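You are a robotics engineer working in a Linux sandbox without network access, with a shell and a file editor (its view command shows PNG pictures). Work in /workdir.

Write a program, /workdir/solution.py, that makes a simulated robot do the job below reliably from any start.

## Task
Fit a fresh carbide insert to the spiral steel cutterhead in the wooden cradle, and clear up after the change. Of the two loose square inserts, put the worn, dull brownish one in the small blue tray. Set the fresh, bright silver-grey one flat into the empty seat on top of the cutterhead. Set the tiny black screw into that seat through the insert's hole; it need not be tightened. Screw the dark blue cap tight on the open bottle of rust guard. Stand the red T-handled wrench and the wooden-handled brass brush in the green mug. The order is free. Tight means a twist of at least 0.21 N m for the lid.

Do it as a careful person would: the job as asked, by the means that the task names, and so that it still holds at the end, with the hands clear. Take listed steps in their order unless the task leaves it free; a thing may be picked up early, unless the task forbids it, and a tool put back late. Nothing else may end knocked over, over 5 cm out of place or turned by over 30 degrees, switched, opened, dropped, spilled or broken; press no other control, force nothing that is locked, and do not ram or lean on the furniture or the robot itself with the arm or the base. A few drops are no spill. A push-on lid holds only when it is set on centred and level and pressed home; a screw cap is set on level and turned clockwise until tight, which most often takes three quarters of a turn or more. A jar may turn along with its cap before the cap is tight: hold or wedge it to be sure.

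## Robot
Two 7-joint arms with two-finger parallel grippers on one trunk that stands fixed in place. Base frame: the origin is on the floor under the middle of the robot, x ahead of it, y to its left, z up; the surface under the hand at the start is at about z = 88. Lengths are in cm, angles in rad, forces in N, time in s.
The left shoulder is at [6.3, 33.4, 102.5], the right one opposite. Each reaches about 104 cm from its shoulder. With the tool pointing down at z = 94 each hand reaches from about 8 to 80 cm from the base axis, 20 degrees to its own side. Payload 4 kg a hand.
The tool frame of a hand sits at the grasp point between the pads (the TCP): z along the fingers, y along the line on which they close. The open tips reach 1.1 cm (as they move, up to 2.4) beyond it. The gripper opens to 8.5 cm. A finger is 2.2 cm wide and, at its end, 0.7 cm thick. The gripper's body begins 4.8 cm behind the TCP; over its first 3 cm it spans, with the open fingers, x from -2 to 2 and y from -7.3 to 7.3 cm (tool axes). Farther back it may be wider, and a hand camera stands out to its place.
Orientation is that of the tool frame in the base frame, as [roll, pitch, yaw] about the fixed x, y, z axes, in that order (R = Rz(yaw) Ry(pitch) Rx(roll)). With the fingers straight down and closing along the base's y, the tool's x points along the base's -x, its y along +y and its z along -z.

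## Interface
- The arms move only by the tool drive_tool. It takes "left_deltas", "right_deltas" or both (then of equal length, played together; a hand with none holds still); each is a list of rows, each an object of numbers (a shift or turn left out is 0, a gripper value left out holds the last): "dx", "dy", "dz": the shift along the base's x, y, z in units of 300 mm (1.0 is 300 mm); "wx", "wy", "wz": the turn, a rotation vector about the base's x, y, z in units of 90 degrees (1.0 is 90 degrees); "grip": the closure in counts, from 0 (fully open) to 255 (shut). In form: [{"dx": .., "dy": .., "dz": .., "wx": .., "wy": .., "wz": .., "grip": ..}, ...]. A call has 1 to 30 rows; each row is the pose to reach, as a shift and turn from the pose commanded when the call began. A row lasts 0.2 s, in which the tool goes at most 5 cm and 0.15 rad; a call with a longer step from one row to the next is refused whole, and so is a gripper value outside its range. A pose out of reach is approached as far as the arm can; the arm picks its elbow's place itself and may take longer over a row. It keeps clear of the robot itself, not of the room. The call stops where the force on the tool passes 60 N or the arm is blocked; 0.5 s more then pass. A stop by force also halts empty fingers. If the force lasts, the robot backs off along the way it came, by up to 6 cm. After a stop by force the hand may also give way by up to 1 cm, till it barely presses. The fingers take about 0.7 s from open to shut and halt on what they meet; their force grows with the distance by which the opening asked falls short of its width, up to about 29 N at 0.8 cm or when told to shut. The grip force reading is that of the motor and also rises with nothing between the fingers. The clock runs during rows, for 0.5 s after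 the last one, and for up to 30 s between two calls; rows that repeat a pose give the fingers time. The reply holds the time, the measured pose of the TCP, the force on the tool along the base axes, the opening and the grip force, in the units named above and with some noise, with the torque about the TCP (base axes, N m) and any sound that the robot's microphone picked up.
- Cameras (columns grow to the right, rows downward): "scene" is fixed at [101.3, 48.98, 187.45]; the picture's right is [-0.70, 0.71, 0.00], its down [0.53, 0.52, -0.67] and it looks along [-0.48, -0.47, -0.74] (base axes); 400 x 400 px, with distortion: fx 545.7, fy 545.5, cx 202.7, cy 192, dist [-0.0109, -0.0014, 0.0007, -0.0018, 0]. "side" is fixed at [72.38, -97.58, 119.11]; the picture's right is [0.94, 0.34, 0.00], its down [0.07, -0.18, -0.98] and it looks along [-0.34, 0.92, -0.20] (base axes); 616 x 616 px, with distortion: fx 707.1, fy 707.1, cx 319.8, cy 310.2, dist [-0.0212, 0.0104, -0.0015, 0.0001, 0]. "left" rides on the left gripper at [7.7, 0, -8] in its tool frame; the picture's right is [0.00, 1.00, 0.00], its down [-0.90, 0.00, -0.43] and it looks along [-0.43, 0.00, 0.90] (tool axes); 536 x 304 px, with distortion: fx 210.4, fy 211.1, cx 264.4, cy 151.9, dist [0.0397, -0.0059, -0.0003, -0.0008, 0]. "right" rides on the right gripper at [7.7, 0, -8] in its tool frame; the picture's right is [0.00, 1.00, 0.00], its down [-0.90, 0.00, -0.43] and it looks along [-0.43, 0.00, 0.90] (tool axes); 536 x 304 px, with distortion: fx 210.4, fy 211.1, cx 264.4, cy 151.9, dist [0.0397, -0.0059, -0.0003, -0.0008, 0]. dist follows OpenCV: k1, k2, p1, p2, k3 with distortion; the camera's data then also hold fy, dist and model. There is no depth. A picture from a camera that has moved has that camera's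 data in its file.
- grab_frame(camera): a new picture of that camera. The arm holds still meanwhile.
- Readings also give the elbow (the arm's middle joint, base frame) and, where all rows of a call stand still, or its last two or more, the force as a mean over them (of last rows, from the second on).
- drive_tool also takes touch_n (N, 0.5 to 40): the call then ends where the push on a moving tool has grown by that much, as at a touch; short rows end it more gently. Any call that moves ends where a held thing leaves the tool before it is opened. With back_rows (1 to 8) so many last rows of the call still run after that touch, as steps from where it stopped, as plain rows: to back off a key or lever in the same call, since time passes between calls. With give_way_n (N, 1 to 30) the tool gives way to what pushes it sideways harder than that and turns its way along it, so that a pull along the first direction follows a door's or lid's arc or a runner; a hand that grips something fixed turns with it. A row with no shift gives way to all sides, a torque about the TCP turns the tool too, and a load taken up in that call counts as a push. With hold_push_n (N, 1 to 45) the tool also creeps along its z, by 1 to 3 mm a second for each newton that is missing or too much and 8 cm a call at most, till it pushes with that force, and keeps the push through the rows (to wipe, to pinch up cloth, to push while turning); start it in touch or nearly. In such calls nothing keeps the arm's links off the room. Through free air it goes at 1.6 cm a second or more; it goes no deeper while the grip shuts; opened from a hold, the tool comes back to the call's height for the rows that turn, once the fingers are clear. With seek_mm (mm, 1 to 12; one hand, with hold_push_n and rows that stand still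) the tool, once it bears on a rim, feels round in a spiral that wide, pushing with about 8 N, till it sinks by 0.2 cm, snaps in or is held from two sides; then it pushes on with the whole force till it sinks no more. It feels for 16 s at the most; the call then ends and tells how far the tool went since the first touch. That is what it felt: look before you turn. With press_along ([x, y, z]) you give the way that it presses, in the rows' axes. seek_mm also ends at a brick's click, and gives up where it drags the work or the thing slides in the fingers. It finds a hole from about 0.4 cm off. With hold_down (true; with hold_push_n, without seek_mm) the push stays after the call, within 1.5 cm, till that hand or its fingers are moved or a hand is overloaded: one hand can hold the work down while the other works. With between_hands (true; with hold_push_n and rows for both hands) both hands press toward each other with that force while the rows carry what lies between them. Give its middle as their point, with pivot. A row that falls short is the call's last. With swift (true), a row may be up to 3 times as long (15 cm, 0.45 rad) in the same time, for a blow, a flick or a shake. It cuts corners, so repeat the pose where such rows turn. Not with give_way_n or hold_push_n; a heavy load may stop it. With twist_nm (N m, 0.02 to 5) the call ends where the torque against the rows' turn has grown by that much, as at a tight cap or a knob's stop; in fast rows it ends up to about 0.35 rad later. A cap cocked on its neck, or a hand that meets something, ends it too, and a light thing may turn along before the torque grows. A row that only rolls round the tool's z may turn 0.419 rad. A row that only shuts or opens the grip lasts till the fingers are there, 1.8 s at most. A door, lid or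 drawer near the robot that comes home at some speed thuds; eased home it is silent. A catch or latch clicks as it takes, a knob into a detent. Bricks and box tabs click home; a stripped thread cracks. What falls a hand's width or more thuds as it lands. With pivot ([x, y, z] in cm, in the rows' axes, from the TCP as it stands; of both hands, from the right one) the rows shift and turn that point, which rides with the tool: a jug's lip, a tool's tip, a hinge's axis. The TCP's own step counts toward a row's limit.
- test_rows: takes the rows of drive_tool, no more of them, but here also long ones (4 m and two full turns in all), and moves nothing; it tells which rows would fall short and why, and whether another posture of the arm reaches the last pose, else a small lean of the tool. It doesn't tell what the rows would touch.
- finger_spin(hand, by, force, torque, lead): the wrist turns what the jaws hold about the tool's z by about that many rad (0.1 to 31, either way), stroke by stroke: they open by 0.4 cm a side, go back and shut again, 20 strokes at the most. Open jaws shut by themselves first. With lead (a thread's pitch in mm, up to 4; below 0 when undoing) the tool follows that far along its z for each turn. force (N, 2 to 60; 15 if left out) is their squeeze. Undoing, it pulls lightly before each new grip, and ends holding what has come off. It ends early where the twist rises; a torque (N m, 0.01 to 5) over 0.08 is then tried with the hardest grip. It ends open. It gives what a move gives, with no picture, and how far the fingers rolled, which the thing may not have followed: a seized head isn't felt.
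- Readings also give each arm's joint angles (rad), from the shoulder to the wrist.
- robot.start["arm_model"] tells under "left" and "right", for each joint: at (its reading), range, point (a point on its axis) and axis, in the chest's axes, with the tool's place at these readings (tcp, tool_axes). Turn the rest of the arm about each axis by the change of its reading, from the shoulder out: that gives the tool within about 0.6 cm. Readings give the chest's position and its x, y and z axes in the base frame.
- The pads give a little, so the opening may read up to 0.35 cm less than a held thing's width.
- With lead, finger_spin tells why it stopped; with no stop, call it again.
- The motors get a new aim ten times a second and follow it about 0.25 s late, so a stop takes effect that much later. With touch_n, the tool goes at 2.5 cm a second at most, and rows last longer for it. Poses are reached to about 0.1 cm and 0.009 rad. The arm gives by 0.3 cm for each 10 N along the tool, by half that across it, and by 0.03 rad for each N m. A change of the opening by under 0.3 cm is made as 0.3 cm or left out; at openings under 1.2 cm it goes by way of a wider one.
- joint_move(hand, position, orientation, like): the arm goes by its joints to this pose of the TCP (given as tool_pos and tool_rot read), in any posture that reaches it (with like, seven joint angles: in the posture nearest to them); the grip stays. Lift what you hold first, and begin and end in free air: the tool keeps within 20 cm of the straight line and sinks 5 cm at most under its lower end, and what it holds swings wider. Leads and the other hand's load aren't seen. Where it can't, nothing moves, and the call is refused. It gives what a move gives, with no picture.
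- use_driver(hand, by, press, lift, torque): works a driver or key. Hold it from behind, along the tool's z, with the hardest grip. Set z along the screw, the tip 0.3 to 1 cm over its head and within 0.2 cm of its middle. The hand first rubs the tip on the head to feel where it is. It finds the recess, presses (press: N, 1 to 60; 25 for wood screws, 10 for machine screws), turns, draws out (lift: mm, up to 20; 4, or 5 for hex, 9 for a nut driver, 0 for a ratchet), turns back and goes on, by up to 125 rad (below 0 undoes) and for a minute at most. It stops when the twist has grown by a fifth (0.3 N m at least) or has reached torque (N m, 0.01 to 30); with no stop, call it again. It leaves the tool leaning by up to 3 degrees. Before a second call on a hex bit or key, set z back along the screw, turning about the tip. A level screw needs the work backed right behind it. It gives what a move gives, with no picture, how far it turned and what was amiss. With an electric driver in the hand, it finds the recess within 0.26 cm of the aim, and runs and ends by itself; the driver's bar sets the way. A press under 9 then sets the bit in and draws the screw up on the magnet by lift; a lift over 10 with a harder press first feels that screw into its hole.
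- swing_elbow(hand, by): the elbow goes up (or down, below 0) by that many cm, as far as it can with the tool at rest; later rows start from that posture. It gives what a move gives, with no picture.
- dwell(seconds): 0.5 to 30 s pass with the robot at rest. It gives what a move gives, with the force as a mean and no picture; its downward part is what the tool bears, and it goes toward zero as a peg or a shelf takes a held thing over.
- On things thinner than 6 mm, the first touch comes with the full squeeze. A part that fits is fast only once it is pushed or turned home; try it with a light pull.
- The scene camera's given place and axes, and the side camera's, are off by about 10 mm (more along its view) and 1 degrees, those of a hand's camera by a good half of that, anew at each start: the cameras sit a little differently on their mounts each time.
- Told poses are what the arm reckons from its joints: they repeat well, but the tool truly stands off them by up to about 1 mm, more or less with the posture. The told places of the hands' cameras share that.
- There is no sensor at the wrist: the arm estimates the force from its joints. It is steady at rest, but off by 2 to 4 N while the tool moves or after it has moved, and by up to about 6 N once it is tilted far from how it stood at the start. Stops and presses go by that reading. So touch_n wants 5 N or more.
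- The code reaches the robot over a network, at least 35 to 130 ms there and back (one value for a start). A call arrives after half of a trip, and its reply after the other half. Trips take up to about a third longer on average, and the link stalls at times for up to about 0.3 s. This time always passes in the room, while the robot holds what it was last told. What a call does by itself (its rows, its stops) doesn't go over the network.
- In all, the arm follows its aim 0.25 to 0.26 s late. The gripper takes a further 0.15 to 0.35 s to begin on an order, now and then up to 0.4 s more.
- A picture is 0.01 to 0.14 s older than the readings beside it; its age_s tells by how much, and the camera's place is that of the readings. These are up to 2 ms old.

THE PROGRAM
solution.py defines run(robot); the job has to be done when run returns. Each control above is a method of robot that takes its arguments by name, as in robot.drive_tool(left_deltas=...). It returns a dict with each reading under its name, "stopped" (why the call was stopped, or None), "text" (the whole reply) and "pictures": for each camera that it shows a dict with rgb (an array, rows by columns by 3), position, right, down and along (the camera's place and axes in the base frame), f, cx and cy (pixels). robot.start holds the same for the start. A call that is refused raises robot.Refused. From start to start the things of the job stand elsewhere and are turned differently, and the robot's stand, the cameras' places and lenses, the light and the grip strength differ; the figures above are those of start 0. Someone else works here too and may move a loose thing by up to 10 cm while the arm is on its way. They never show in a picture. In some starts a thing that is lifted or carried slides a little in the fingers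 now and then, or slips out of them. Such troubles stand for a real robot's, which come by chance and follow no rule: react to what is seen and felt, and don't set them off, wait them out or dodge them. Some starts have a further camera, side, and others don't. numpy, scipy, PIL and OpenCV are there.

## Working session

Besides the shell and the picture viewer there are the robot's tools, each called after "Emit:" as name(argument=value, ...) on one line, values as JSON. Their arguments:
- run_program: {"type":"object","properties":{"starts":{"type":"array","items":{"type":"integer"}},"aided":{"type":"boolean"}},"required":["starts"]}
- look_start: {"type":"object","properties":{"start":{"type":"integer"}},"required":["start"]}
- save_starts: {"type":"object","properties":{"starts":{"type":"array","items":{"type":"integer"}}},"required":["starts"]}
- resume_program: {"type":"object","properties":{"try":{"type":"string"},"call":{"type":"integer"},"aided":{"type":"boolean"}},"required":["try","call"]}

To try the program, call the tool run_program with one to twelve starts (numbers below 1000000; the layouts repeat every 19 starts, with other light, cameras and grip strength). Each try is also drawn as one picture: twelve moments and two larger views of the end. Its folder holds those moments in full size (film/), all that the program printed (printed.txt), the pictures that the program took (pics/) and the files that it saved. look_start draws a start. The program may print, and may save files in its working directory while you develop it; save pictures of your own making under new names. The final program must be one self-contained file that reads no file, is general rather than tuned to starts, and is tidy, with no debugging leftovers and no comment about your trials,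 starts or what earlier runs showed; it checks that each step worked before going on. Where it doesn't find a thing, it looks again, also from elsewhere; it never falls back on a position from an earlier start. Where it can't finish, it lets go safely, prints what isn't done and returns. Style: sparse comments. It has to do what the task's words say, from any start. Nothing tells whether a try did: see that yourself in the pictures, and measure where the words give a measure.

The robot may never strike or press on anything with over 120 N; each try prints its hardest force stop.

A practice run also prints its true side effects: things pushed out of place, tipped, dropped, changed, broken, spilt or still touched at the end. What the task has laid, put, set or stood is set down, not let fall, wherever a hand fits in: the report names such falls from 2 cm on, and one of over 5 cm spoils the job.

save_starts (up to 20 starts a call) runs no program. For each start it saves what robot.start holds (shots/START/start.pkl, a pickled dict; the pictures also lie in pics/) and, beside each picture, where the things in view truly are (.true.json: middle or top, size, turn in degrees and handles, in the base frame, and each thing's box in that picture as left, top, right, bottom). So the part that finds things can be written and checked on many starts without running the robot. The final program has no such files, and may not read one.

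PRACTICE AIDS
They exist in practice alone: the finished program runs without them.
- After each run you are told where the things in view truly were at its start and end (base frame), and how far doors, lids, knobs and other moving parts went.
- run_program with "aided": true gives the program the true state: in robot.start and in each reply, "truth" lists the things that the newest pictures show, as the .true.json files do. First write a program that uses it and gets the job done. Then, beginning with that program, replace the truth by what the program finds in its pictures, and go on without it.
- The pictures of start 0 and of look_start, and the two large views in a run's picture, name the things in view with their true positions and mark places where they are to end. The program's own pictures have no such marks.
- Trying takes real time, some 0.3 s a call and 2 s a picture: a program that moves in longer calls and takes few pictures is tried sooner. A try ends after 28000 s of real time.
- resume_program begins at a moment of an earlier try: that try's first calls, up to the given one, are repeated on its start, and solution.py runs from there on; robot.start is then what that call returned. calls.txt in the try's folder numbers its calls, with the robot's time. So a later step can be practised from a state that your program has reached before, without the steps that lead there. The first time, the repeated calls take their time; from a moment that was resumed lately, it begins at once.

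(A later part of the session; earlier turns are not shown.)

```bash
cd /workdir; cat src/a_core.py src/b_room.py src/c_arm.py
```

```text
"""Fit the insert and its screw, cap the bottle and put the tools away. Lengths in cm, angles in rad."""
import math
from collections import namedtuple
from contextlib import suppress
from copy import copy
from functools import cached_property, partial
from itertools import product

import cv2
import numpy as np
from scipy.ndimage import distance_transform_edt, gaussian_filter1d, map_coordinates
from scipy.spatial.transform import Rotation

PI = math.pi
UP = np.array([0.0, 0.0, 1.0])
DOWN = np.diag([1.0, -1.0, -1.0])
WIDE = 8.53
BENCH = 88.0
CLUTTER = BENCH + 4.2

INSERT_SIDE, INSERT_THICK = 1.5, 0.25
SCREW_WIDE, SCREW_TALL, SHANK = 1.0, 0.77, 0.44
SEAT_HIGH = 7.23
CAP_WIDE, CAP_TALL = 3.0, 1.6
BOTTLE_WIDE, BOTTLE_TALL = 5.8, 16.3
MUG_WIDE, MUG_TALL, MUG_FLOOR = 7.8, 9.5, 0.7
TRAY_HALF, TRAY_TALL = (4.25, 3.0), 1.6

Spot = namedtuple("Spot", "p yaw score pitch roll", defaults=(0.0,) * 4)


class Trouble(Exception):
    """A step did not work out."""


def best(options):
    return max(options, key=lambda option: option[0])


def ranked(options):
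    return sorted(options, key=lambda option: -option[0])


def norm(v):
    return float(np.linalg.norm(v))


def unit(v):
    return np.asarray(v, float) / max(norm(v), 1e-9)


def apart(a, b):
    return math.hypot(a[0] - b[0], a[1] - b[1])


def turn(vector):
    return cv2.Rodrigues(np.asarray(vector, float))[0]


def turn_vector(matrix):
    return Rotation.from_matrix(matrix).as_rotvec()


def heading(angle):
    return np.stack([np.cos(angle), np.sin(angle), np.zeros_like(angle)], -1)


def bearing(v):
    return math.atan2(v[1], v[0])


def wrap(angle, period=2 * PI):
    return (angle + period / 2) % period - period / 2


def around(count):
    return np.arange(count) * 2 * PI / count


def at_height(p, z):
    return np.array([p[0], p[1], z], float)


def attitude(yaw, lean=0.0):
    """Tool pointing down with its camera toward yaw, its fingers swung that way by lean."""
    return turn(UP * yaw) @ turn([0, -lean, 0]) @ DOWN


def raised(pose, by):
    return pose[0] + UP * by, pose[1]


def backed(pose, by):
    return pose[0] - pose[1][:, 2] * by, pose[1]


def compose(a, b):
    return a[0] + a[1] @ b[0], a[1] @ b[1]


def invert(pose):
    return -pose[1].T @ pose[0], pose[1].T


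def moved(points, pose):
    return points @ pose[1].T + pose[0]


def frame_of(spot):
    return spot.p, turn(UP * spot.yaw) @ turn([0, spot.pitch, 0]) @ turn([spot.roll, 0, 0])


def spot_at(frame, score=0.0):
    roll, pitch, yaw = Rotation.from_matrix(frame[1]).as_euler("xyz")
    return Spot(frame[0], yaw, score, pitch, roll)


def sweep(a, b, pace=4.0):
    """Poses on the straight way from a to b."""
    swing = turn_vector(b[1] @ a[1].T)
    count = max(1, math.ceil(max(norm(b[0] - a[0]) / pace, norm(swing) / 0.13)))
    return [(a[0] + (b[0] - a[0]) * f, turn(swing * f) @ a[1]) for f in np.arange(1, count + 1) / count]


class Chain:
    """Kinematics of one arm."""

    def __init__(self, start, side):
        model = start["arm_model"][side]
        axes, origin = np.array(start["chest axes"], float).T, np.array(start["chest position"], float)
        self.zero = np.array(model["at"], float)
        self.low, self.high = np.array(model["range"], float).T
        self.points = np.array(model["point"]) @ axes.T + origin
        self.axes = np.array([unit(a) for a in np.array(model["axis"]) @ axes.T])
        self.tcp = axes @ model["tcp"] + origin
        self.tool = Rotation.from_matrix(axes @ np.array(model["tool_axes"]).T).as_matrix()
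        tip, self.upright, points, upright_axes = self.forward(np.zeros(7))
        self.shoulder = np.array([*points[0, :2], points[1, 2]])
        self.upper, self.fore = points[3, 2] - points[1, 2], points[5, 2] - points[3, 2]
        self.hand = tip[2] - points[5, 2]
        self.signs = np.sign(upright_axes[:, 1] + upright_axes[:, 2])

    def forward(self, q):
        R, t = np.eye(3), np.zeros(3)
        points, axes = np.empty((7, 3)), np.empty((7, 3))
        for i in range(7):
            points[i], axes[i] = R @ self.points[i] + t, R @ self.axes[i]
            R = R @ turn(self.axes[i] * (q[i] - self.zero[i]))
            t = points[i] - R @ self.points[i]
        return R @ self.tcp + t, R @ self.tool, points, axes

    def slack(self, q):
        return float(min(np.minimum(q - self.low, self.high - q).min(), q[3] - 0.2))

    def wrist(self, pose):
        return pose[0] - self.hand * pose[1][:, 2]

    def posture(self, pose):
        """Joint angles with the elbow up and the elbow's place, or None out of reach."""
        reach = self.wrist(pose) - self.shoulder
        bend = (reach @ reach - self.upper ** 2 - self.fore ** 2) / (2 * self.upper * self.fore)
        if abs(bend) >= 1:
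            return None
        elbow, swing = math.acos(bend), bearing(reach)
        lift = math.atan2(norm(reach[:2]), reach[2]) - math.atan2(
            self.fore * math.sin(elbow), self.upper + self.fore * bend)
        W = (turn(UP * swing) @ turn([0, lift + elbow, 0])).T @ pose[1] @ self.upright.T
        roll, pitch, spin = math.atan2(W[1, 2], W[0, 2]), math.acos(np.clip(W[2, 2], -1, 1)), math.atan2(W[2, 1], -W[2, 0])
        if abs(roll) > 0.6 * PI:
            roll, pitch, spin = wrap(roll + PI), -pitch, wrap(spin + PI)
        place = self.shoulder + self.upper * (heading(swing) * math.sin(lift) + UP * math.cos(lift))
        return np.array([swing, lift, 0, elbow, roll, pitch, spin]) * self.signs, place

    def comfort(self, pose):
        found = self.posture(pose)
        return -1.0 if found is None else self.slack(found[0])

    def sag(self, pose, elbow):
        """How far the elbow is below its highest place for this pose."""
        found = self.posture(pose)
        return 0.0 if found is None else found[1][2] - elbow[2]

    def follow(self, q, poses):
        """The last joint angles, the least slack and the elbow's places along a path, till the elbow sags."""
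        least, elbows, sags = PI, [], []
        for p, R in poses:
            for _ in range(6):
                tip, tool, points, axes = self.forward(q)
                miss = np.r_[(p - tip) / 30, cv2.Rodrigues(R @ tool.T)[0].ravel()]
                if norm(miss) < 0.004:
                    break
                J = np.vstack([np.cross(axes, tip - points).T / 30, axes.T])
                q = q + J.T @ np.linalg.solve(J @ J.T + 1e-3 * np.eye(6), miss)
            least = min(least, self.slack(q), 0.5 - 40 * norm(miss))
            elbows.append(points[3])
            sags.append(self.sag((p, R), points[3]))
            if least < -0.15 or sags[-1] > sags[0] + 5:
                break
        return q, least, elbows

    def glide(self, a, b, pace):
        """Poses from a to b with all joints turning evenly, or None out of reach."""
        ends = self.posture(a), self.posture(b)
        if ends[0] is None or ends[1] is None:
            return None
        (q0, _), (q1, _) = ends
        drift = a[0] - self.forward(q0)[0], b[0] - self.forward(q1)[0]
        count = max(1, math.ceil(max(norm(b[0] - a[0]) / pace, np.abs(q1 - q0).max() / 0.13)))
        while True:
            poses = [(p + drift[0] * (1 - f) + drift[1] * f, R)
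                     for f in np.arange(1, count + 1) / count for p, R, *_ in [self.forward(q0 + (q1 - q0) * f)]]
            excess = max(max(norm(p - p0) / (1.15 * pace), norm(R - R0) / 0.2) for (p0, R0), (p, R) in zip([a] + poses, poses))
            if excess <= 1:
                return poses
            count = math.ceil(count * min(excess, 2.0))


def fingertip(width):
    """How far the tips reach beyond the TCP at this opening."""
    return math.sqrt(5.75 ** 2 - (width / 2 - 0.57) ** 2) - 3.36


def hand_balls(width):
    """The gripper as balls (x, y, z, radius) in the tool frame; the first FINGER_BALLS are its fingers."""
    h, tip = width / 2, fingertip(width)
    knuckle, joint = np.array([h + 2.55, tip - 5.1]), np.array([5.55 + 0.16 * h, -6.4 - 0.55 * h])
    finger = [(0.6, h + 0.35, tip - 0.5, 0.5), (0.6, h + 0.4, tip - 1.3, 0.5), (0.5, h + 0.6, tip - 2.2, 0.65),
              (0.55, h + 0.75, tip - 3.2, 0.8), (0.55, h + 1.3, tip - 4.2, 0.85), (1.3, h + 0.7, tip - 4.6, 0.7)]
    finger += [(0.55, *(knuckle + (joint - knuckle) * f), 0.75) for f in (0, 0.33, 0.67, 1)]
    finger += [(1.2, h / 2 + 1, -5.5, 0.85)]
    balls = [(x * sx, y * sy, z, r) for x, y, z, r in finger for sx in (1, -1) for sy in (1, -1)]
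    balls += [(0, 2.2, -7.3, 2.6), (0, -2.2, -7.3, 2.6), (0, 0, -10.5, 4.0), (7.7, 0, -10.2, 2.3), (5, 0, -11.5, 1.6),
              (-4.3, 1, -9.3, 1.8), (-4.3, -1, -9.3, 1.8), (-4.3, 0, -11, 2.2), (6.8, 2.6, -15.3, 2.5),
              (6.8, -2.6, -15.3, 2.5)] + [(0, 0, -z, 4.8) for z in (15, 19, 23, 27, 31)]
    return np.array(balls)


FINGER_BALLS = 44
NOTHING = np.zeros((0, 4))


def placed(balls, pose):
    return np.c_[moved(balls[:, :3], pose), balls[:, 3]]


def block(centre, yaw, half, top, corner=0.0, wall=None):
    """Distance to an upright prism with round corners, hollow if it has a wall."""
    axes = turn(UP * yaw)[:, :2]

    def distance(points):
        d = np.abs((points - centre) @ axes) - half + corner
        side = np.linalg.norm(np.maximum(d, 0), axis=-1) + np.minimum(d.max(-1), 0) - corner
        if wall:
            side = np.abs(side + wall / 2) - wall / 2
        over = points[..., 2] - top
        return np.hypot(np.maximum(side, 0), np.maximum(over, 0)) + np.minimum(np.maximum(side, over), 0)
    return distance


def post(centre, radius, top, wall=None):
    return block(centre, 0.0, (radius, radius), top, radius, wall)


def bar(a, b, radius):
    def distance(points):
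        f = np.clip((points - a) @ (b - a) / ((b - a) @ (b - a)), 0, 1)
        return np.linalg.norm(points - a - f[..., None] * (b - a), axis=-1) - radius
    return distance


def shapes_of(name, spot):
    p, along = spot.p, heading(spot.yaw)
    if name == "bottle":
        return [post(p, BOTTLE_WIDE / 2, BENCH + 12.5), post(p, 2.2, BENCH + 14), post(p, CAP_WIDE / 2, p[2] + 0.5)]
    if name == "mug":
        return [post(p, MUG_WIDE / 2, p[2], 0.45), block(p + along * 5.8, spot.yaw, (1.9, 0.7), p[2] - 0.8)]
    if name == "tray":
        return [block(p, spot.yaw, TRAY_HALF, p[2], 0.3, 0.4)]
    if name == "cap":
        return [post(p, CAP_WIDE / 2, p[2])]
    if name in ("worn", "fresh"):
        return [block(p, spot.yaw, (INSERT_SIDE / 2,) * 2, p[2] + 0.4)]
    if name == "screw":
        return [post(p, 0.7, BENCH + SCREW_WIDE)]
    if name in RODS:
        return [cloud(placed(RODS[name], frame_of(spot)))]
    if name == "seat":
        yaw = spot.yaw + HELIX + PI / 2
        core, axis = p - UP * 2.95, heading(yaw)
        ends = [core + axis * s * 10.3 for s in (1, -1)]
        return [bar(core - axis * 7.3, core + axis * 7.3, 3.3), bar(*ends, 2.0), bar(core - axis * 13, core + axis * 13, 0.9),
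                block(p, yaw, (14, 4.2), BENCH + 1.2), *(block(end, yaw, (1.0, 4.2), BENCH + 4.6) for end in ends)]
    return []


HELIX = math.radians(18)
SYMMETRY = {"worn": PI / 2, "fresh": PI / 2, "screw": 1e-6, "cap": 1e-6, "bottle": 1e-6, "tray": PI,
            "seat": 2 * PI, "mug": 2 * PI, "wrench": 2 * PI, "brush": 2 * PI}

# A long tool's frame sits at the end that goes into the mug, with x along it.
SHAFT_SLOPE = 0.062
RODS = {
    "wrench": np.array([(x, 0, (x - 11) * SHAFT_SLOPE, 0.3) for x in np.arange(0.3, 10, 0.8)]
                       + [(11, y, 0, 1.0) for y in np.arange(-3.2, 3.3, 0.8)]),
    "brush": np.array([(x, 0, z, 0.55) for x in np.arange(0.5, 19.6, 1.0) for z in (-0.35, 0.35)]
                      + [(x, 1.5, z, 0.55) for x in np.arange(0.6, 7, 1.0) for z in (-0.3, 0.3)]),
}
# The ways in which it can rest on the bench: the height and the roll of that frame.
RESTS = {"wrench": [(0.97, 0.0)], "brush": [(0.9, 0.0), (0.9, PI), (0.55, PI / 2)]}
# The screw's frame sits on top of its head, with z along it; these are its height and pitch as it rests.
ON_FOOT, ON_SIDE, ON_HEAD = (SCREW_TALL, 0.0), (0.47, 1.23), (0.0, PI)


def cloud(balls):
    def distance(points):
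        return (np.linalg.norm(points[..., None, :] - balls[:, :3], axis=-1) - balls[:, 3]).min(-1)
    return distance


class Arm:
    """Motion of one arm and its gripper."""

    def __init__(self, cell, side):
        self.cell, self.side, self.sign = cell, side, 1 if side == "left" else -1
        self.chain = Chain(cell.state, side)
        self.held = self.grasp = self.other = self.wood = None
        first = cell.state["pictures"][side]
        axes = Rotation.from_matrix(np.array([first["right"], first["down"], first["along"]], float).T).as_matrix()
        self.mount = compose(invert(self.pose), (np.array(first["position"], float), axes))

    def read(self, name):
        return np.array(self.cell.state[f"{self.side}_{name}"], float)

    @property
    def pose(self):
        return self.read("tool_pos"), Rotation.from_euler("xyz", self.read("tool_rot")).as_matrix()

    @property
    def opening(self):
        return float(self.read("opening"))

    @property
    def squeeze(self):
        return float(self.read("finger_force"))

    @property
    def load(self):
        return placed(RODS[self.held.name], self.grasp) if self.held and self.held.name in RODS else NOTHING

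    def look(self):
        return View(self.cell.call("grab_frame", camera=self.side)["pictures"][self.side], self)

    def calibrate(self, views):
        """Learn the colour of the bench, and the camera's true place from how it sees the open fingers."""
        shades = np.vstack([view.shades()[:190:3, 150:390:3].reshape(-1, 3) for view in views])
        self.wood = np.median(shades[shades[:, 0] > np.median(shades[:, 0]) - 0.15], 0)
        own = copy(views[0])
        brightest = np.max([view.rgb.mean(2) for view in views if abs(view.opening - own.opening) < 0.2], 0).astype(np.float32)
        (own.position, own.axes), own.paints, own.free = self.mount, {"dark": -brightest / 100}, np.ones_like(brightest)
        edges = [("dark", edge) for edge in finger_edges(own.opening)]
        frame, _ = snap([own], edges[:6], (np.zeros(3), np.eye(3)), (1, 1, 1, 0, 0, 0), (24, 20, 16, 10, 6, 4))
        frame, share = snap([own], edges, frame, (3, 3, 3, 0.05, 0.05, 0.05), (3, 2, 1.5, 1.5, 1.5))
        if share > 0.7:
            self.mount = compose(invert(frame), self.mount)
        for view in views:
            view.adopt(self.mount, self.wood)

    def eye_pose(self, eye, R):
        """The tool pose that puts the camera at eye."""
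        return np.asarray(eye, float) - R @ self.mount[0], R

    def play(self, poses, width=None, **options):
        """Drive through poses; returns why the arm stopped, or None."""
        p0, R0 = self.pose
        for first in range(0, len(poses), 30):
            part = poses[first:first + 30]
            rows = [dict(zip(("dx", "dy", "dz", "wx", "wy", "wz"),
                             np.r_[(p - p0) / 30, turn_vector(R @ R0.T) / (PI / 2)].tolist())) for p, R in part]
            if width is not None:
                for row in rows:
                    row["grip"] = float(np.clip(255 * (1 - width / WIDE), 0, 255))
            reply = self.cell.call("drive_tool", **{f"{self.side}_deltas": rows}, **options)
            stop = reply["stopped"] or next((sign for sign in ("out of reach", "leant on something") if sign in reply["text"]), None)
            if "leant on something" in reply["text"]:
                self.raise_elbow()
            if stop:
                return stop
            p0, R0 = part[-1]
        return None

    def grip(self, width, rows=1, **options):
        self.play([self.pose] * rows, width, **options)

    def line(self, goal, pace=4.0, **options):
        """Go straight to goal; a stop on the way is trouble."""
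        for _ in range(3):
            stop = self.play(sweep(self.pose, goal, pace) + [goal], **options)
            if not stop:
                return
            if "held thing" not in stop:
                break
            if self.held:
                self.cell.check_load(self)
        raise Trouble(f"{self.side} arm: {stop}")

    def feel(self, shift, pace=0.1, force=6.0):
        """Shift the tool until it touches; returns whether it did."""
        p, R = self.pose
        stop = self.play(sweep((p, R), (p + shift, R), pace), touch_n=force)
        if stop and ("reach" in stop or "leant" in stop):
            raise Trouble(f"{self.side} arm: {stop}")
        return bool(stop)

    def settle(self, goal, within=0.06):
        """Come to goal closely; very short moves are not made, so each correction goes by way of a hop."""
        self.line(goal, 1.0)
        for _ in range(4):
            there = apart(self.pose[0], goal[0]) < within and abs(self.pose[0][2] - goal[0][2]) < 2 * within
            if there or norm(self.read("ft_force")) > 9:
                break
            self.play([raised(goal, 0.3)] * 2 + [goal] * 2)

    def balls(self, poses, elbows, width, load):
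        """For each pose, the balls of the hand, the arm and the load."""
        hand, shares = hand_balls(width), np.linspace(0, 0.8, 5)[:, None]
        limbs = [np.vstack([elbow + (self.chain.wrist(pose) - elbow) * shares, elbow + (self.chain.shoulder - elbow) * shares[1:4]])
                 for pose, elbow in zip(poses, elbows)]
        return np.array([np.vstack([placed(hand, pose), np.c_[limb, np.full(len(limb), 5.0)], placed(load, pose)])
                         for pose, limb in zip(poses, limbs)])

    def body(self, laden=True):
        balls = self.balls([self.pose], [self.read("elbow")], self.opening, self.load if laden else NOTHING)[0]
        return np.vstack([balls[:FINGER_BALLS:2] + [0, 0, 0, 0.5], balls[FINGER_BALLS:], np.r_[self.chain.shoulder + UP * 5, 8.0]])

    def room(self, poses, elbows, width, load, skip=(), company=True):
        """For each pose, the least distance to the things on the bench and to the other arm."""
        balls = self.balls(poses, elbows, width, load)
        gaps = self.cell.distance(balls[..., :3], skip) - balls[..., 3]
        bulk = slice(FINGER_BALLS, balls.shape[1] - len(load))
        gaps[:, bulk] = np.minimum(gaps[:, bulk], 3 * (balls[:, bulk, 2] - balls[:, bulk, 3] - CLUTTER + 1.0))
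        if company:
            gaps = np.minimum(gaps, cloud(self.other.body())(balls[..., :3]) - balls[..., 3] - 1.0)
        return gaps.min(1)

    def ease(self, poses, width, load=NOTHING, skip=(), want=1.5, company=False):
        """How well the arm can stand at these poses: 1 with room to spare, below 0 if it cannot."""
        found = [self.chain.posture(pose) for pose in poses]
        if any(posture is None for posture in found):
            return -9.0
        slack = min(self.chain.slack(q) for q, _ in found)
        if slack < 0.05:
            return slack - 5.0
        room = self.room(poses, [elbow for _, elbow in found], width, load, skip, company).min()
        return min((slack - 0.05) / 0.4, room / want, 1.0) + 0.05 * min(slack, 1.0)

    def outlook(self, pose, point, skip):
        """How clear the camera's line of sight to a point is at this pose: 1 with room to spare, 0 if screened."""
        line = point + (compose(pose, self.mount)[0] - point) * np.linspace(0.1, 1, 40)[:, None]
        return float(ramp(self.cell.distance(line, skip).min(), 0.25, 0.9))

    def lifted(self, pose, z):
        """The pose at least as high as z, drawn toward the shoulder as far as the reach asks."""
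        p, R = at_height(pose[0], max(z, pose[0][2])), pose[1]
        inward = unit(at_height(self.chain.shoulder - self.chain.wrist(pose), 0))
        limit = min(self.chain.upper + self.chain.fore - 2.5, max(norm(self.chain.wrist(pose) - self.chain.shoulder), 68))
        for _ in range(40):
            if norm(self.chain.wrist((p, R)) - self.chain.shoulder) <= limit + 0.01 or p[2] == pose[0][2]:
                break
            p = p + inward
        return p, R

    def route(self, q, start, goal, pace, skip):
        """The lowest path with room to spare, else the best one; returns its merit, poses and last joint angles.

        The poses end early where the elbow has to be raised again.
        """
        choice = (-99.0, [], q)
        hand = np.vstack([hand_balls(self.opening)[:FINGER_BALLS], self.load])
        ends = [self.room([pose], [self.chain.shoulder + UP * 40], self.opening, self.load, skip)[0] for pose in (start, goal)]
        for z in (BENCH + 8, BENCH + 14, BENCH + 18, BENCH + 23, BENCH + 29, BENCH + 36, BENCH + 43):
            top, over = self.lifted(start, z), self.lifted(goal, z)
            rise = [pose for a, b in self.stairs(start, top) for pose in sweep(a, b, 0.7 * pace)]
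            fall = [pose for b, a in self.stairs(goal, over)[::-1] for pose in sweep(a, b, 0.7 * pace)]
            across = self.chain.glide(top, over, pace) or sweep(top, over, pace)
            path = rise + across + fall
            end, slack, elbows = self.chain.follow(q, path)
            leg, rest = path[:len(elbows)], [self.chain.posture(pose) for pose in path[len(elbows):]]
            if slack < -0.15 or any(found is None for found in rest):
                continue
            elbows += [elbow for _, elbow in rest]
            wanted = np.r_[np.full(len(rise), min(0.8, ends[0] - 0.4)), np.full(len(across), 2.5),
                           np.full(len(fall), min(0.8, ends[1] - 0.4))]
            for pose, end_room in zip((start, goal), ends):
                gone = np.array([norm(p - pose[0]) + 8 * norm(R - pose[1]) for p, R in path])
                wanted = np.minimum(wanted, min(1.0, end_room - 0.4) + 0.15 * gone)
            spare = (self.room(path, elbows, self.opening, self.load, skip) - wanted).min()
            lowest = min((lambda b: (b[:, 2] - b[:, 3]).min())(placed(hand, pose)) for pose in across)
            merit = min(spare, 20 * (slack - 0.03), lowest - CLUTTER - 0.3)
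            if merit > choice[0]:
                choice = merit, leg, end
            if merit >= 0:
                break
        return choice

    @staticmethod
    def stairs(low, high):
        """Legs from a pose to its lifted one, straight up at first."""
        climb = high[0][2] - low[0][2]
        if climb < 0.01:
            return []
        if apart(low[0], high[0]) < 0.01 or climb < 3:
            return [(low, high)]
        return [(low, raised(low, 2.5)), (raised(low, 2.5), high)]

    def leap(self, pose):
        """Go by the joints into the tidy posture; returns whether the robot agreed."""
        found = self.chain.posture(pose)
        try:
            return found is not None and not self.cell.call(
                "joint_move", hand=self.side, position=pose[0].tolist(), like=found[0].tolist(),
                orientation=Rotation.from_matrix(pose[1]).as_euler("xyz").tolist())["stopped"]
        except Trouble:
            return False

    def tidy(self, q, pose):
        found = self.chain.posture(pose)
        return found is not None and abs(q[2]) < 0.8 and abs(q[6] - found[0][6]) < 1.6

    def reset(self, pace=4.0):
        """Rise to free air and take the tidy posture there."""
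        home = at_height(self.chain.shoulder + heading(self.sign * 0.2) * 38, BENCH + 36), attitude(self.sign * 0.2)
        top = self.lifted(self.pose, BENCH + 34)
        self.play([pose for a, b in self.stairs(self.pose, top) for pose in sweep(a, b, pace)] or [top])
        if not self.leap(home):
            self.play(self.route(self.read("joint angles"), self.pose, home, pace, ())[1] or [self.pose])
            self.leap(home)

    def can_go(self, goal):
        return self.route(self.read("joint angles"), self.pose, goal, 4.0, ())[0] > -0.3

    def raise_elbow(self):
        sag = self.chain.sag(self.pose, self.read("elbow"))
        if sag > 3:
            with suppress(Trouble):
                self.cell.call("swing_elbow", hand=self.side, by=float(sag))

    def go(self, goal, pace=4.0, skip=()):
        """Travel to goal clear of everything known."""
        fresh = False
        for _ in range(8):
            merit, path, q = self.route(self.read("joint angles"), self.pose, goal, pace, skip)
            untidy = not self.held and not self.other.held and not self.tidy(q, goal)
            if (merit < -0.3 or untidy) and not fresh:
                self.reset(pace)
                fresh = True
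                continue
            if merit < -1.0:
                break
            stop = self.play(path + path[-1:])
            self.raise_elbow()
            if not stop and norm(path[-1][0] - goal[0]) + norm(path[-1][1] - goal[1]) < 0.05:
                if norm(self.pose[0] - goal[0]) > 0.3:
                    self.line(goal)
                return
            if stop and "held thing" in stop:
                if self.held:
                    self.cell.check_load(self)
            elif stop and (fresh or "reach" not in stop):
                raise Trouble(f"{self.side} arm: {stop}")
        raise Trouble(f"the {self.side} arm finds no way there")

    def make_way(self):
        if not self.held:
            self.park()

    def park(self):
        goal = at_height(self.chain.shoulder + heading(self.sign * 0.8) * 34, BENCH + 34), attitude(self.sign * 0.8)
        if norm(self.pose[0] - goal[0]) > 2:
            self.go(goal)
```

```bash
cd /workdir; cat src/f_cell.py; cat src/d_view.py
```

```text
class Cell:
    """The robot and what it knows of the bench."""

    def __init__(self, robot):
        self.robot, self.state = robot, dict(robot.start)
        self.arms = right, left = Arm(self, "right"), Arm(self, "left")
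        right.other, left.other = left, right
        self.spots, self.last, self.stood, self.surveys = {}, {}, {}, 0
        self.shapes = {"robot": [post(np.array([-6.0, 0, 0]), 4.0, 250),
                                 *(post(arm.chain.shoulder, 6.0, arm.chain.shoulder[2] + 5) for arm in self.arms)]}

    def call(self, name, **arguments):
        try:
            reply = getattr(self.robot, name)(**arguments)
        except self.robot.Refused as refusal:
            raise Trouble(f"{name} was refused: {refusal}") from refusal
        if "time_s" in reply:
            self.state.update(reply)
        return reply

    def note(self, name, spot):
        self.spots[name], self.shapes[name] = spot, shapes_of(name, spot)
        return spot

    def lose(self, name, frame):
        """Forget a thing's place but for where to look for it first."""
        self.spots.pop(name, None)
        self.last[name] = moved(RODS[name][:, :3].mean(0), frame) if name in RODS else frame[0]

    def distance(self, points, skip=(), only=None):
        names = [name for name in self.shapes if name not in skip and (only is None or name in only)]
        return np.min([shape(points) for name in names for shape in self.shapes[name]], axis=0)

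    def bodies(self, names):
        return [body for name in names for body in bodies_of(name, frame_of(self.spots[name]))]

    def sweep_bench(self, arm, shift):
        views = []
        arm.other.park()
        for i, (x, y) in enumerate(((36, 48), (60, 38), (36, 26), (62, 16), (36, 4), (60, -4))):
            if i % 3 == 0:
                arm.grip(2.3 if i else WIDE)
            eye = np.array([x, y * arm.sign, BENCH + 33]) + shift
            arm.go(arm.eye_pose(eye, attitude(-arm.sign * PI / 2, 0.44)))
            views.append(arm.look())
        if arm.wood is None:
            arm.calibrate(views)
        return views

    def survey(self, names):
        """Look over the whole bench, each time from other places."""
        shift = np.array([(0, 0, 0), (-10, 5, 0), (-5, -6, -2)][self.surveys % 3])
        self.surveys += 1
        views = [view for arm in self.arms[::-1] for view in self.sweep_bench(arm, shift)]
        for name in names:
            self.locate(name, views, WHOLE_BENCH, 12)
        if "clutter" not in self.shapes:
            loose = self.bodies(name for name in self.spots if name != "seat")
            self.shapes["clutter"] = [carve([view.without(loose) for view in views], self.shapes.get("seat", self.shapes["robot"]))]

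    def locate(self, name, views, window, count, props=(0.0,)):
        """Note where the views show a thing in this window of the bench; None if they do not."""
        others = [other for other in self.spots if other != name]
        if name in SPECKS:
            views = [view.without(self.bodies(other for other in others if other not in SPECKS)) for view in views]
        found = [(merit, spot) for merit, spot in sightings(name, views, window, count, props)
                 if self.distance(spot.p - UP * 0.1, only=("robot", *others)) > 0]
        if not found:
            return None
        spot = best(found)[1]
        return self.note(name, spot._replace(yaw=handle_yaw(views, spot)) if name == "mug" else spot)

    def glance(self, arm):
        """A view with what the hands hold and what stands in the mug screened off."""
        held = [bodies_of(each.held.name, compose(each.pose, each.grasp), 0.1)
                for each in self.arms if each.held]
        return arm.look().without(sum(held + [bodies_of(name, frame, 0.4) for name, frame in self.stood.items()], []))

    def sight(self, name, arm):
        """See from where the arm stands whether a thing is still in its place or near it."""
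        views, known = [self.glance(arm)], self.find(name)
        if name == "screw":
            options = [(screw_fit(views, [known]), 0.72)]
        elif name in SPECKS:
            options = [(recognise(views, known.p, [name])[1], LEAST_SHARE[name]), (fitted(name, views, known), 0.8)]
        elif name in RODS:
            options = [(slid_fit(name, views, known), 0.42 if known.score < 0.8 else LEAST_SHARE[name])]
        else:
            options = [(fitted(name, views, known), LEAST_SHARE[name])]
        for spot, least in options:
            if spot.score > least and (apart(spot.p, known.p) < 1.2 or name in RODS and spot.score > 0.85):
                return self.note(name, spot)
        spot = None if name in RODS else self.locate(name, views, (known.p[:2], (12, 12)), 4)
        if spot is None:
            self.lose(name, frame_of(known))
        return spot

    def look_at(self, point, far, arm=None, unlike=(), ways=()):
        """Aim a camera at point from this far, unlike some views or along one of some ways; returns its arm."""
        options, own = [], [name for name in self.shapes if self.distance(point, only=(name,)) < 0.3]
        for each in [arm] if arm else [each for each in self.arms if not each.held]:
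            here = each.pose
            for yaw, lean in product(around(12), (-0.4, 0.15, 0.45, 0.8, 1.15)):
                R = attitude(yaw, lean)
                gaze = R @ each.mount[1] @ unit([0, -0.15, 1])
                pose = each.eye_pose(point - gaze * far, R)
                cost = norm(pose[0] - here[0]) / 150 + norm(turn_vector(R @ here[1].T)) / 12
                cost += min((0.7 - gaze @ way for way in ways), default=0.2 * abs(lean - 0.3))
                cost += 0.8 * (1 - each.outlook(pose, point, own))
                cost += sum(max(0.0, 0.6 - norm(unit(point - view.position) - gaze)) for view in unlike)
                ease = each.ease([pose], each.opening, each.load, want=4.0, company=bool(each.other.held))
                options.append((min(ease, 1.0) - cost, each, pose))
        options = ranked(option for option in options if option[0] > -1.5)[:8]
        if not options:
            raise Trouble("no way to look there")
        arm = options[0][1]
        arm.other.make_way()
        poses = [pose for _, each, pose in options if each is arm]
        arm.go(next((pose for pose in poses if arm.can_go(pose)), poses[0]))
        return arm

    def find(self, name):
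        """Where a thing is; one that is lost is looked for round its last place, then all over the bench."""
        if name in self.last and name not in self.spots:
            views, place = [], at_height(self.last[name], BENCH + TOPS[name] / 2)
            half, props = (24, (0.0, 1.2, 3.0, 5.5)) if name in RODS else (16, (0.0,))
            for far in (30, 26, 34):
                views.append(self.glance(self.look_at(place, far + TOPS[name] / 2, unlike=views)))
                if len(views) > 1 + (name in RODS) and self.locate(name, views, (place[:2], (half, half)), 5, props):
                    break
        for _ in range(2):
            if name not in self.spots and not any(arm.held for arm in self.arms):
                self.survey([name])
        if name not in self.spots:
            raise Trouble(f"the {name} is nowhere to be seen")
        return self.spots[name]

    def inspect_screw(self):
        """See from three sides where the screw is and how it rests."""
        for first in around(12)[:4]:
            known, arm, views = self.find("screw"), None, []
            for way in heading(first + PI / 2 + around(3)):
                arm = self.look_at(known.p, 17, arm, views, [1.5 * way])
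                views.append(self.glance(arm).without(self.bodies(name for name in self.spots if name not in SPECKS)))
            rests = [(ON_FOOT, 0.0), (ON_HEAD, 0.0), *product([ON_SIDE], around(48))]
            spot = screw_fit(views, [Spot(at_height(known.p, BENCH + high), yaw, pitch=pitch) for (high, pitch), yaw in rests])
            if spot.score > 0.72:
                return self.note("screw", spot)
            self.lose("screw", frame_of(known))
        raise Trouble("the screw cannot be made out")

    def measure_load(self, arm, views=()):
        """See where the held thing sits in the fingers; returns the share of its outline made out."""
        name, frame, views = arm.held.name, compose(arm.pose, arm.grasp), [arm.look(), *views]
        if name == "screw":
            spot = screw_fit(views, [spot_at(frame)], 0.6)
            frame, share = frame_of(spot), spot.score
        elif name in RODS:
            frame, share = swung_fit(name, views, frame, arm.pose)
        else:
            frame, share = snap(views, looks_of(name)[1], frame, (0.3, 0.02, 0, 0, 0, 0), (5, 3, 2, 1.5))
        if share > (0.5 if name in RODS else 0.7):
            arm.grasp = compose(invert(arm.pose), frame)
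        return share

    def check_load(self, arm):
        """The loss of the held thing is trouble."""
        name = arm.held.name
        felt = arm.opening > 0.25 and (name not in SPECKS or arm.squeeze > 0.6)
        if not (felt or name in SPECKS and arm.opening > 0.86 and self.measure_load(arm) > 0.78):
            self.lose(name, compose(arm.pose, arm.grasp))
            arm.held = None
            raise Trouble(f"the {name} slipped out")

    def confirm(self, name, arm, spot, within):
        """See that a thing rests where it was set; returns its spot."""
        view = arm.look()
        seen = fitted(name, [view], spot)
        if not (screw_seated(view, spot) if name == "screw" else seen.score > 0.45 and apart(seen.p, spot.p) < within):
            self.last[name] = spot.p
            raise Trouble(f"the {name} is not where it was set")
        return seen

    def confirm_standing(self, name, arm):
        """See from two sides that a tool stands in the mug, and note the room it takes."""
        mug = self.find("mug")
        views = [each.look() for each in self.arms]
        self.shapes[name] = [post(mug.p, 5.0, BENCH + (12.5 if name == "wrench" else 21))]
        for attempt in range(3):
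            if attempt:
                views.append(self.look_at(mug.p, 30, unlike=views).look())
            frame, share = standing(name, views, mug)
            if share > 0.65:
                self.stood[name], self.shapes[name] = frame, [cloud(placed(RODS[name], frame))]
                return
        del self.shapes[name]
        self.last[name] = mug.p
        raise Trouble(f"the {name} does not stand in the mug")


def ramp(values, low, high):
    return np.clip((values - low) / (high - low), 0, 1)


def sample(image, pixels):
    pixels = np.clip(pixels, -50, 2000).astype(np.float32)
    return cv2.remap(image, pixels[..., 0], pixels[..., 1], cv2.INTER_LINEAR)


def disc(radius, z=0.0):
    return heading(around(28)) * radius + UP * z


def drum(radius, low, high):
    return np.vstack([disc(radius, low), disc(radius, high)])


def brick(xs, ys, zs, corner=0.0):
    inner = np.array(list(product((xs[0] + corner, xs[1] - corner), (ys[0] + corner, ys[1] - corner), zs)))
    return (inner[:, None] + heading(around(12 if corner else 1)) * corner).reshape(-1, 3)


def shells(balls):
    spikes = np.array([unit(spike) for spike in product((-1, 0, 1), repeat=3)])
    return [ball[:3] + spikes * (1.1 * ball[3] + 0.05) for ball in balls]


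def hand_screens(width, pose):
    """Convex bodies that cover the gripper closely."""
    h, tip = width / 2, fingertip(width)
    links = hand_balls(width)[:FINGER_BALLS:4]
    bodies = [brick((-1.15, 1.15), (h - 0.04, h + 0.75), (tip - 3.9, tip - 0.1)),
              brick((-0.9, 0.9), (h + 0.6, h + 1.4), (tip - 3.9, tip - 0.9)),
              np.vstack(shells(links[3:7])), np.vstack(shells(links[5:] + [0.2, 0, 0, 0.1]))]
    return [moved(body * [1, side, 1], pose) for body in bodies for side in (1, -1)]


class View:
    """A hand camera's picture with the camera's pose and what the robot itself hides in it."""

    def __init__(self, picture, arm):
        self.rgb = np.ascontiguousarray(picture["rgb"])
        self.focal = np.array([picture["f"], picture.get("fy", picture["f"])], float)
        self.middle = np.array([picture["cx"], picture["cy"]], float)
        self.dist = np.array(picture.get("dist", np.zeros(5)), float)
        self.tool, self.opening = arm.pose, arm.opening
        self.screens = hand_screens(arm.opening, arm.pose) + shells(arm.other.body(laden=False))
        self.adopt(arm.mount, arm.wood)

    def adopt(self, mount, wood):
        (self.position, self.axes), self.wood = compose(self.tool, mount), wood

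    def without(self, bodies):
        """The same view with these convex bodies screened off too."""
        view = copy(self)
        view.paints, view.screens = self.paints, self.screens + bodies
        vars(view).pop("free", None)
        return view

    def shades(self):
        """Light, warmth (red over blue) and greenness, on a log scale."""
        mix = np.array([[1 / 3, 1, -0.5], [1 / 3, 0, 1], [1 / 3, -1, -0.5]], np.float32)
        return np.log(cv2.GaussianBlur(self.rgb.astype(np.float32), (0, 0), 0.6) + 8) @ mix

    @cached_property
    def paints(self):
        """How much each pixel is of each colour, judged against the bench's wood."""
        light, warm, green = (self.shades() - self.wood).transpose(2, 0, 1)
        woody = ramp(np.abs(warm), 0.17, 0.09) * ramp(np.abs(green), 0.055, 0.03)
        light = light - np.median(np.r_[light[(woody > 0.8) & (light > -0.7)], np.zeros(500, np.float32)])
        edgy = ramp(np.hypot(*np.gradient(light)) + 2 * np.hypot(*np.gradient(warm)), 0.03, 0.1)
        redness = self.rgb.astype(np.float32) @ np.float32([1, 0, -0.6])
        ground = cv2.morphologyEx(cv2.GaussianBlur(redness, (0, 0), 1.5), cv2.MORPH_CLOSE, np.ones((31, 31)))
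        return {
            "dark": -light, "light": light, "tone": np.dstack([-light, -warm]), "edgy": edgy,
            "wood": woody * ramp(light, -0.55, -0.35) * ramp(cv2.GaussianBlur(edgy, (0, 0), 1.0), 0.6, 0.3),
            "black": ramp(light, -0.35, -0.9) * ramp(warm, 0.2, 0.05),
            "soot": ramp(redness / np.maximum(ground, 5), 0.75, 0.47),
            "navy": ramp(green, -0.055, -0.1) * ramp(warm, -0.1, -0.3) * ramp(light, -0.15, -0.4),
            "blue": ramp(warm, -0.45, -0.75) * ramp(green, -0.11, -0.06),
            "green": ramp(green, 0.12, 0.4) * ramp(warm, 0.25, 0.1),
            "red": ramp(green, -0.1, -0.35) * ramp(warm, -0.15, 0.1),
            "tan": ramp(warm, 0.08, 0.3) * ramp(green, -0.1, -0.01),
            "brass": ramp(warm, 0.08, 0.3) * ramp(green, 0.04, 0.11),
            "steel": ramp(warm, -0.1, -0.22) * ramp(warm, -0.5, -0.4) * ramp(np.abs(green + 0.03), 0.09, 0.05)}

    @cached_property
    def free(self):
        mask = np.ones(self.rgb.shape[:2], np.float32)
        for corners in self.screens:
            rays = corners - self.position
            if (rays @ self.axes[:, 2] > 0.1 * np.linalg.norm(rays, axis=1)).all():
                cv2.fillConvexPoly(mask, cv2.convexHull(np.round(self.project(corners)).astype(np.int32)), 0)
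        return mask

    def distort(self, x, y):
        k1, k2, p1, p2, k3 = self.dist
        r2 = np.minimum(x * x + y * y, 3.0)
        gain = 1 + r2 * (k1 + r2 * (k2 + r2 * k3))
        return (x * gain + 2 * p1 * x * y + p2 * (r2 + 2 * x * x),
                y * gain + 2 * p2 * x * y + p1 * (r2 + 2 * y * y))

    def project(self, points):
        c = (np.asarray(points, float) - self.position) @ self.axes
        depth = np.maximum(c[..., 2], 1e-2)
        return np.stack(self.distort(c[..., 0] / depth, c[..., 1] / depth), -1) * self.focal + self.middle

    def outline(self, corners):
        """Points round a convex body as seen from here, or along a single edge, and their outward normals."""
        pixels = self.project(corners)
        ring = [0, 1]
        if len(corners) > 2:
            ring = cv2.convexHull(np.clip(pixels, -3000, 3000).astype(np.float32), returnPoints=False)[:, 0]
            ring = np.r_[ring, ring[0]]
        way = np.r_[0, np.cumsum(np.linalg.norm(np.diff(pixels[ring], axis=0), axis=1))]
        count = int(np.clip(way[-1] / 2, 5, 200))
        at = (np.arange(count) + 0.5) * way[-1] / count
        points, ahead = (np.stack([np.interp(at + more, way, axis) for axis in corners[ring].T], -1) for more in (0, 0.2))
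        along = self.project(ahead) - self.project(points)
        return points, along[:, ::-1] * [1, -1] / np.maximum(np.linalg.norm(along, axis=1, keepdims=True), 1e-9)

    def edges(self, paint, pixels, normals, reach):
        """How far along each normal the paint falls off most steeply, and by how much; nan where it is hidden."""
        steps = np.arange(-reach - 2, reach + 2.1, 0.25)
        across = pixels[:, None] + normals[:, None] * steps[:, None]
        fall = -8 * gaussian_filter1d(sample(self.paints[paint], across), 2.5, axis=1, order=1)
        if fall.ndim > 2:
            fall = np.linalg.norm(fall * [1, 2], axis=2)
        seen = sample(self.free, across) > 0.99
        usable = (seen[:, :-16] & seen[:, 8:-8] & seen[:, 16:]) * fall[:, 8:-8]
        peak = (usable * (1 - 0.4 * (steps[8:-8] / reach) ** 2)).argmax(1)
        rows = np.arange(len(peak))
        before, top, after = (fall[rows, peak + k] for k in (7, 8, 9))
        offsets = steps[peak + 8] + np.clip((before - after) / np.minimum(before - 2 * top + after, -1e-6), -2, 2) / 8
        return offsets, np.where(seen[:, len(steps) // 2], usable[rows, peak], np.nan)


def snap(views, parts, frame, slack, reaches):
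    """Move a frame within slack (three shifts, three turns) till its parts' outlines lie on the edges seen.

    Returns the frame and the share of the outline in sight that found its edge.
    """
    slack, gone, share = np.array(slack, float), np.zeros(6), 0.0
    for reach in reaches:
        found = []
        for view, (paint, corners) in product(views, parts):
            points, normals = view.outline(moved(corners, frame))
            pixels = view.project(points)
            moves = [axis for axis in frame[1].T] + [np.cross(axis, points - frame[0]) for axis in frame[1].T]
            rates = [((view.project(points + 1e-3 * move) - pixels) * normals).sum(1) * 1e3 for move in moves]
            found.append(np.c_[(*rates, *view.edges(paint, pixels, normals, reach))])
        found = np.vstack(found)
        found = found[np.isfinite(found[:, 7])]
        if len(found) < 8:
            return frame, 0.0
        rates, offsets, trust = found[:, :6] * slack, found[:, 6], ramp(found[:, 7], 0.04, 0.25)
        step = np.zeros(6)
        for scale in (1.0, 0.5, 0.3, 0.2, 0.2, 0.2):
            weighted = rates.T * trust / (1 + ((offsets - rates @ step) / (scale * (reach + 1))) ** 2)
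            step = np.linalg.solve(weighted @ rates + 4 * np.eye(6), weighted @ offsets - 4 * gone)
        gone += step
        frame = compose(frame, (step[:3] * slack[:3], turn(step[3:] * slack[3:])))
        share = float(np.mean((found[:, 7] > 0.08) & (np.abs(offsets - rates @ step) < 1.5)))
    return frame, share


def finger_edges(width):
    """Edges of the fingertips in the tool frame, their dark side to the right: those against the bench come first."""
    h, tip = width / 2, fingertip(width) + 0.035
    edges = np.array([[(-1.1, h, tip - 3.3), (-1.1, h, tip - 0.9)], [(-0.4, h, tip), (0.4, h, tip)],
                      [(1.015, h + 0.15, tip - 0.22), (1.015, h + 0.6, tip - 0.22)],
                      [(1.1, h + 0.13, tip - 0.8), (1.1, h + 0.13, tip - 3.5)],
                      [(1.1, h + 0.64, tip - 3.5), (1.1, h + 0.64, tip - 1.5)]])
    return [each for edge in edges for each in (edge, edge[::-1] * [1, -1, 1])]
```

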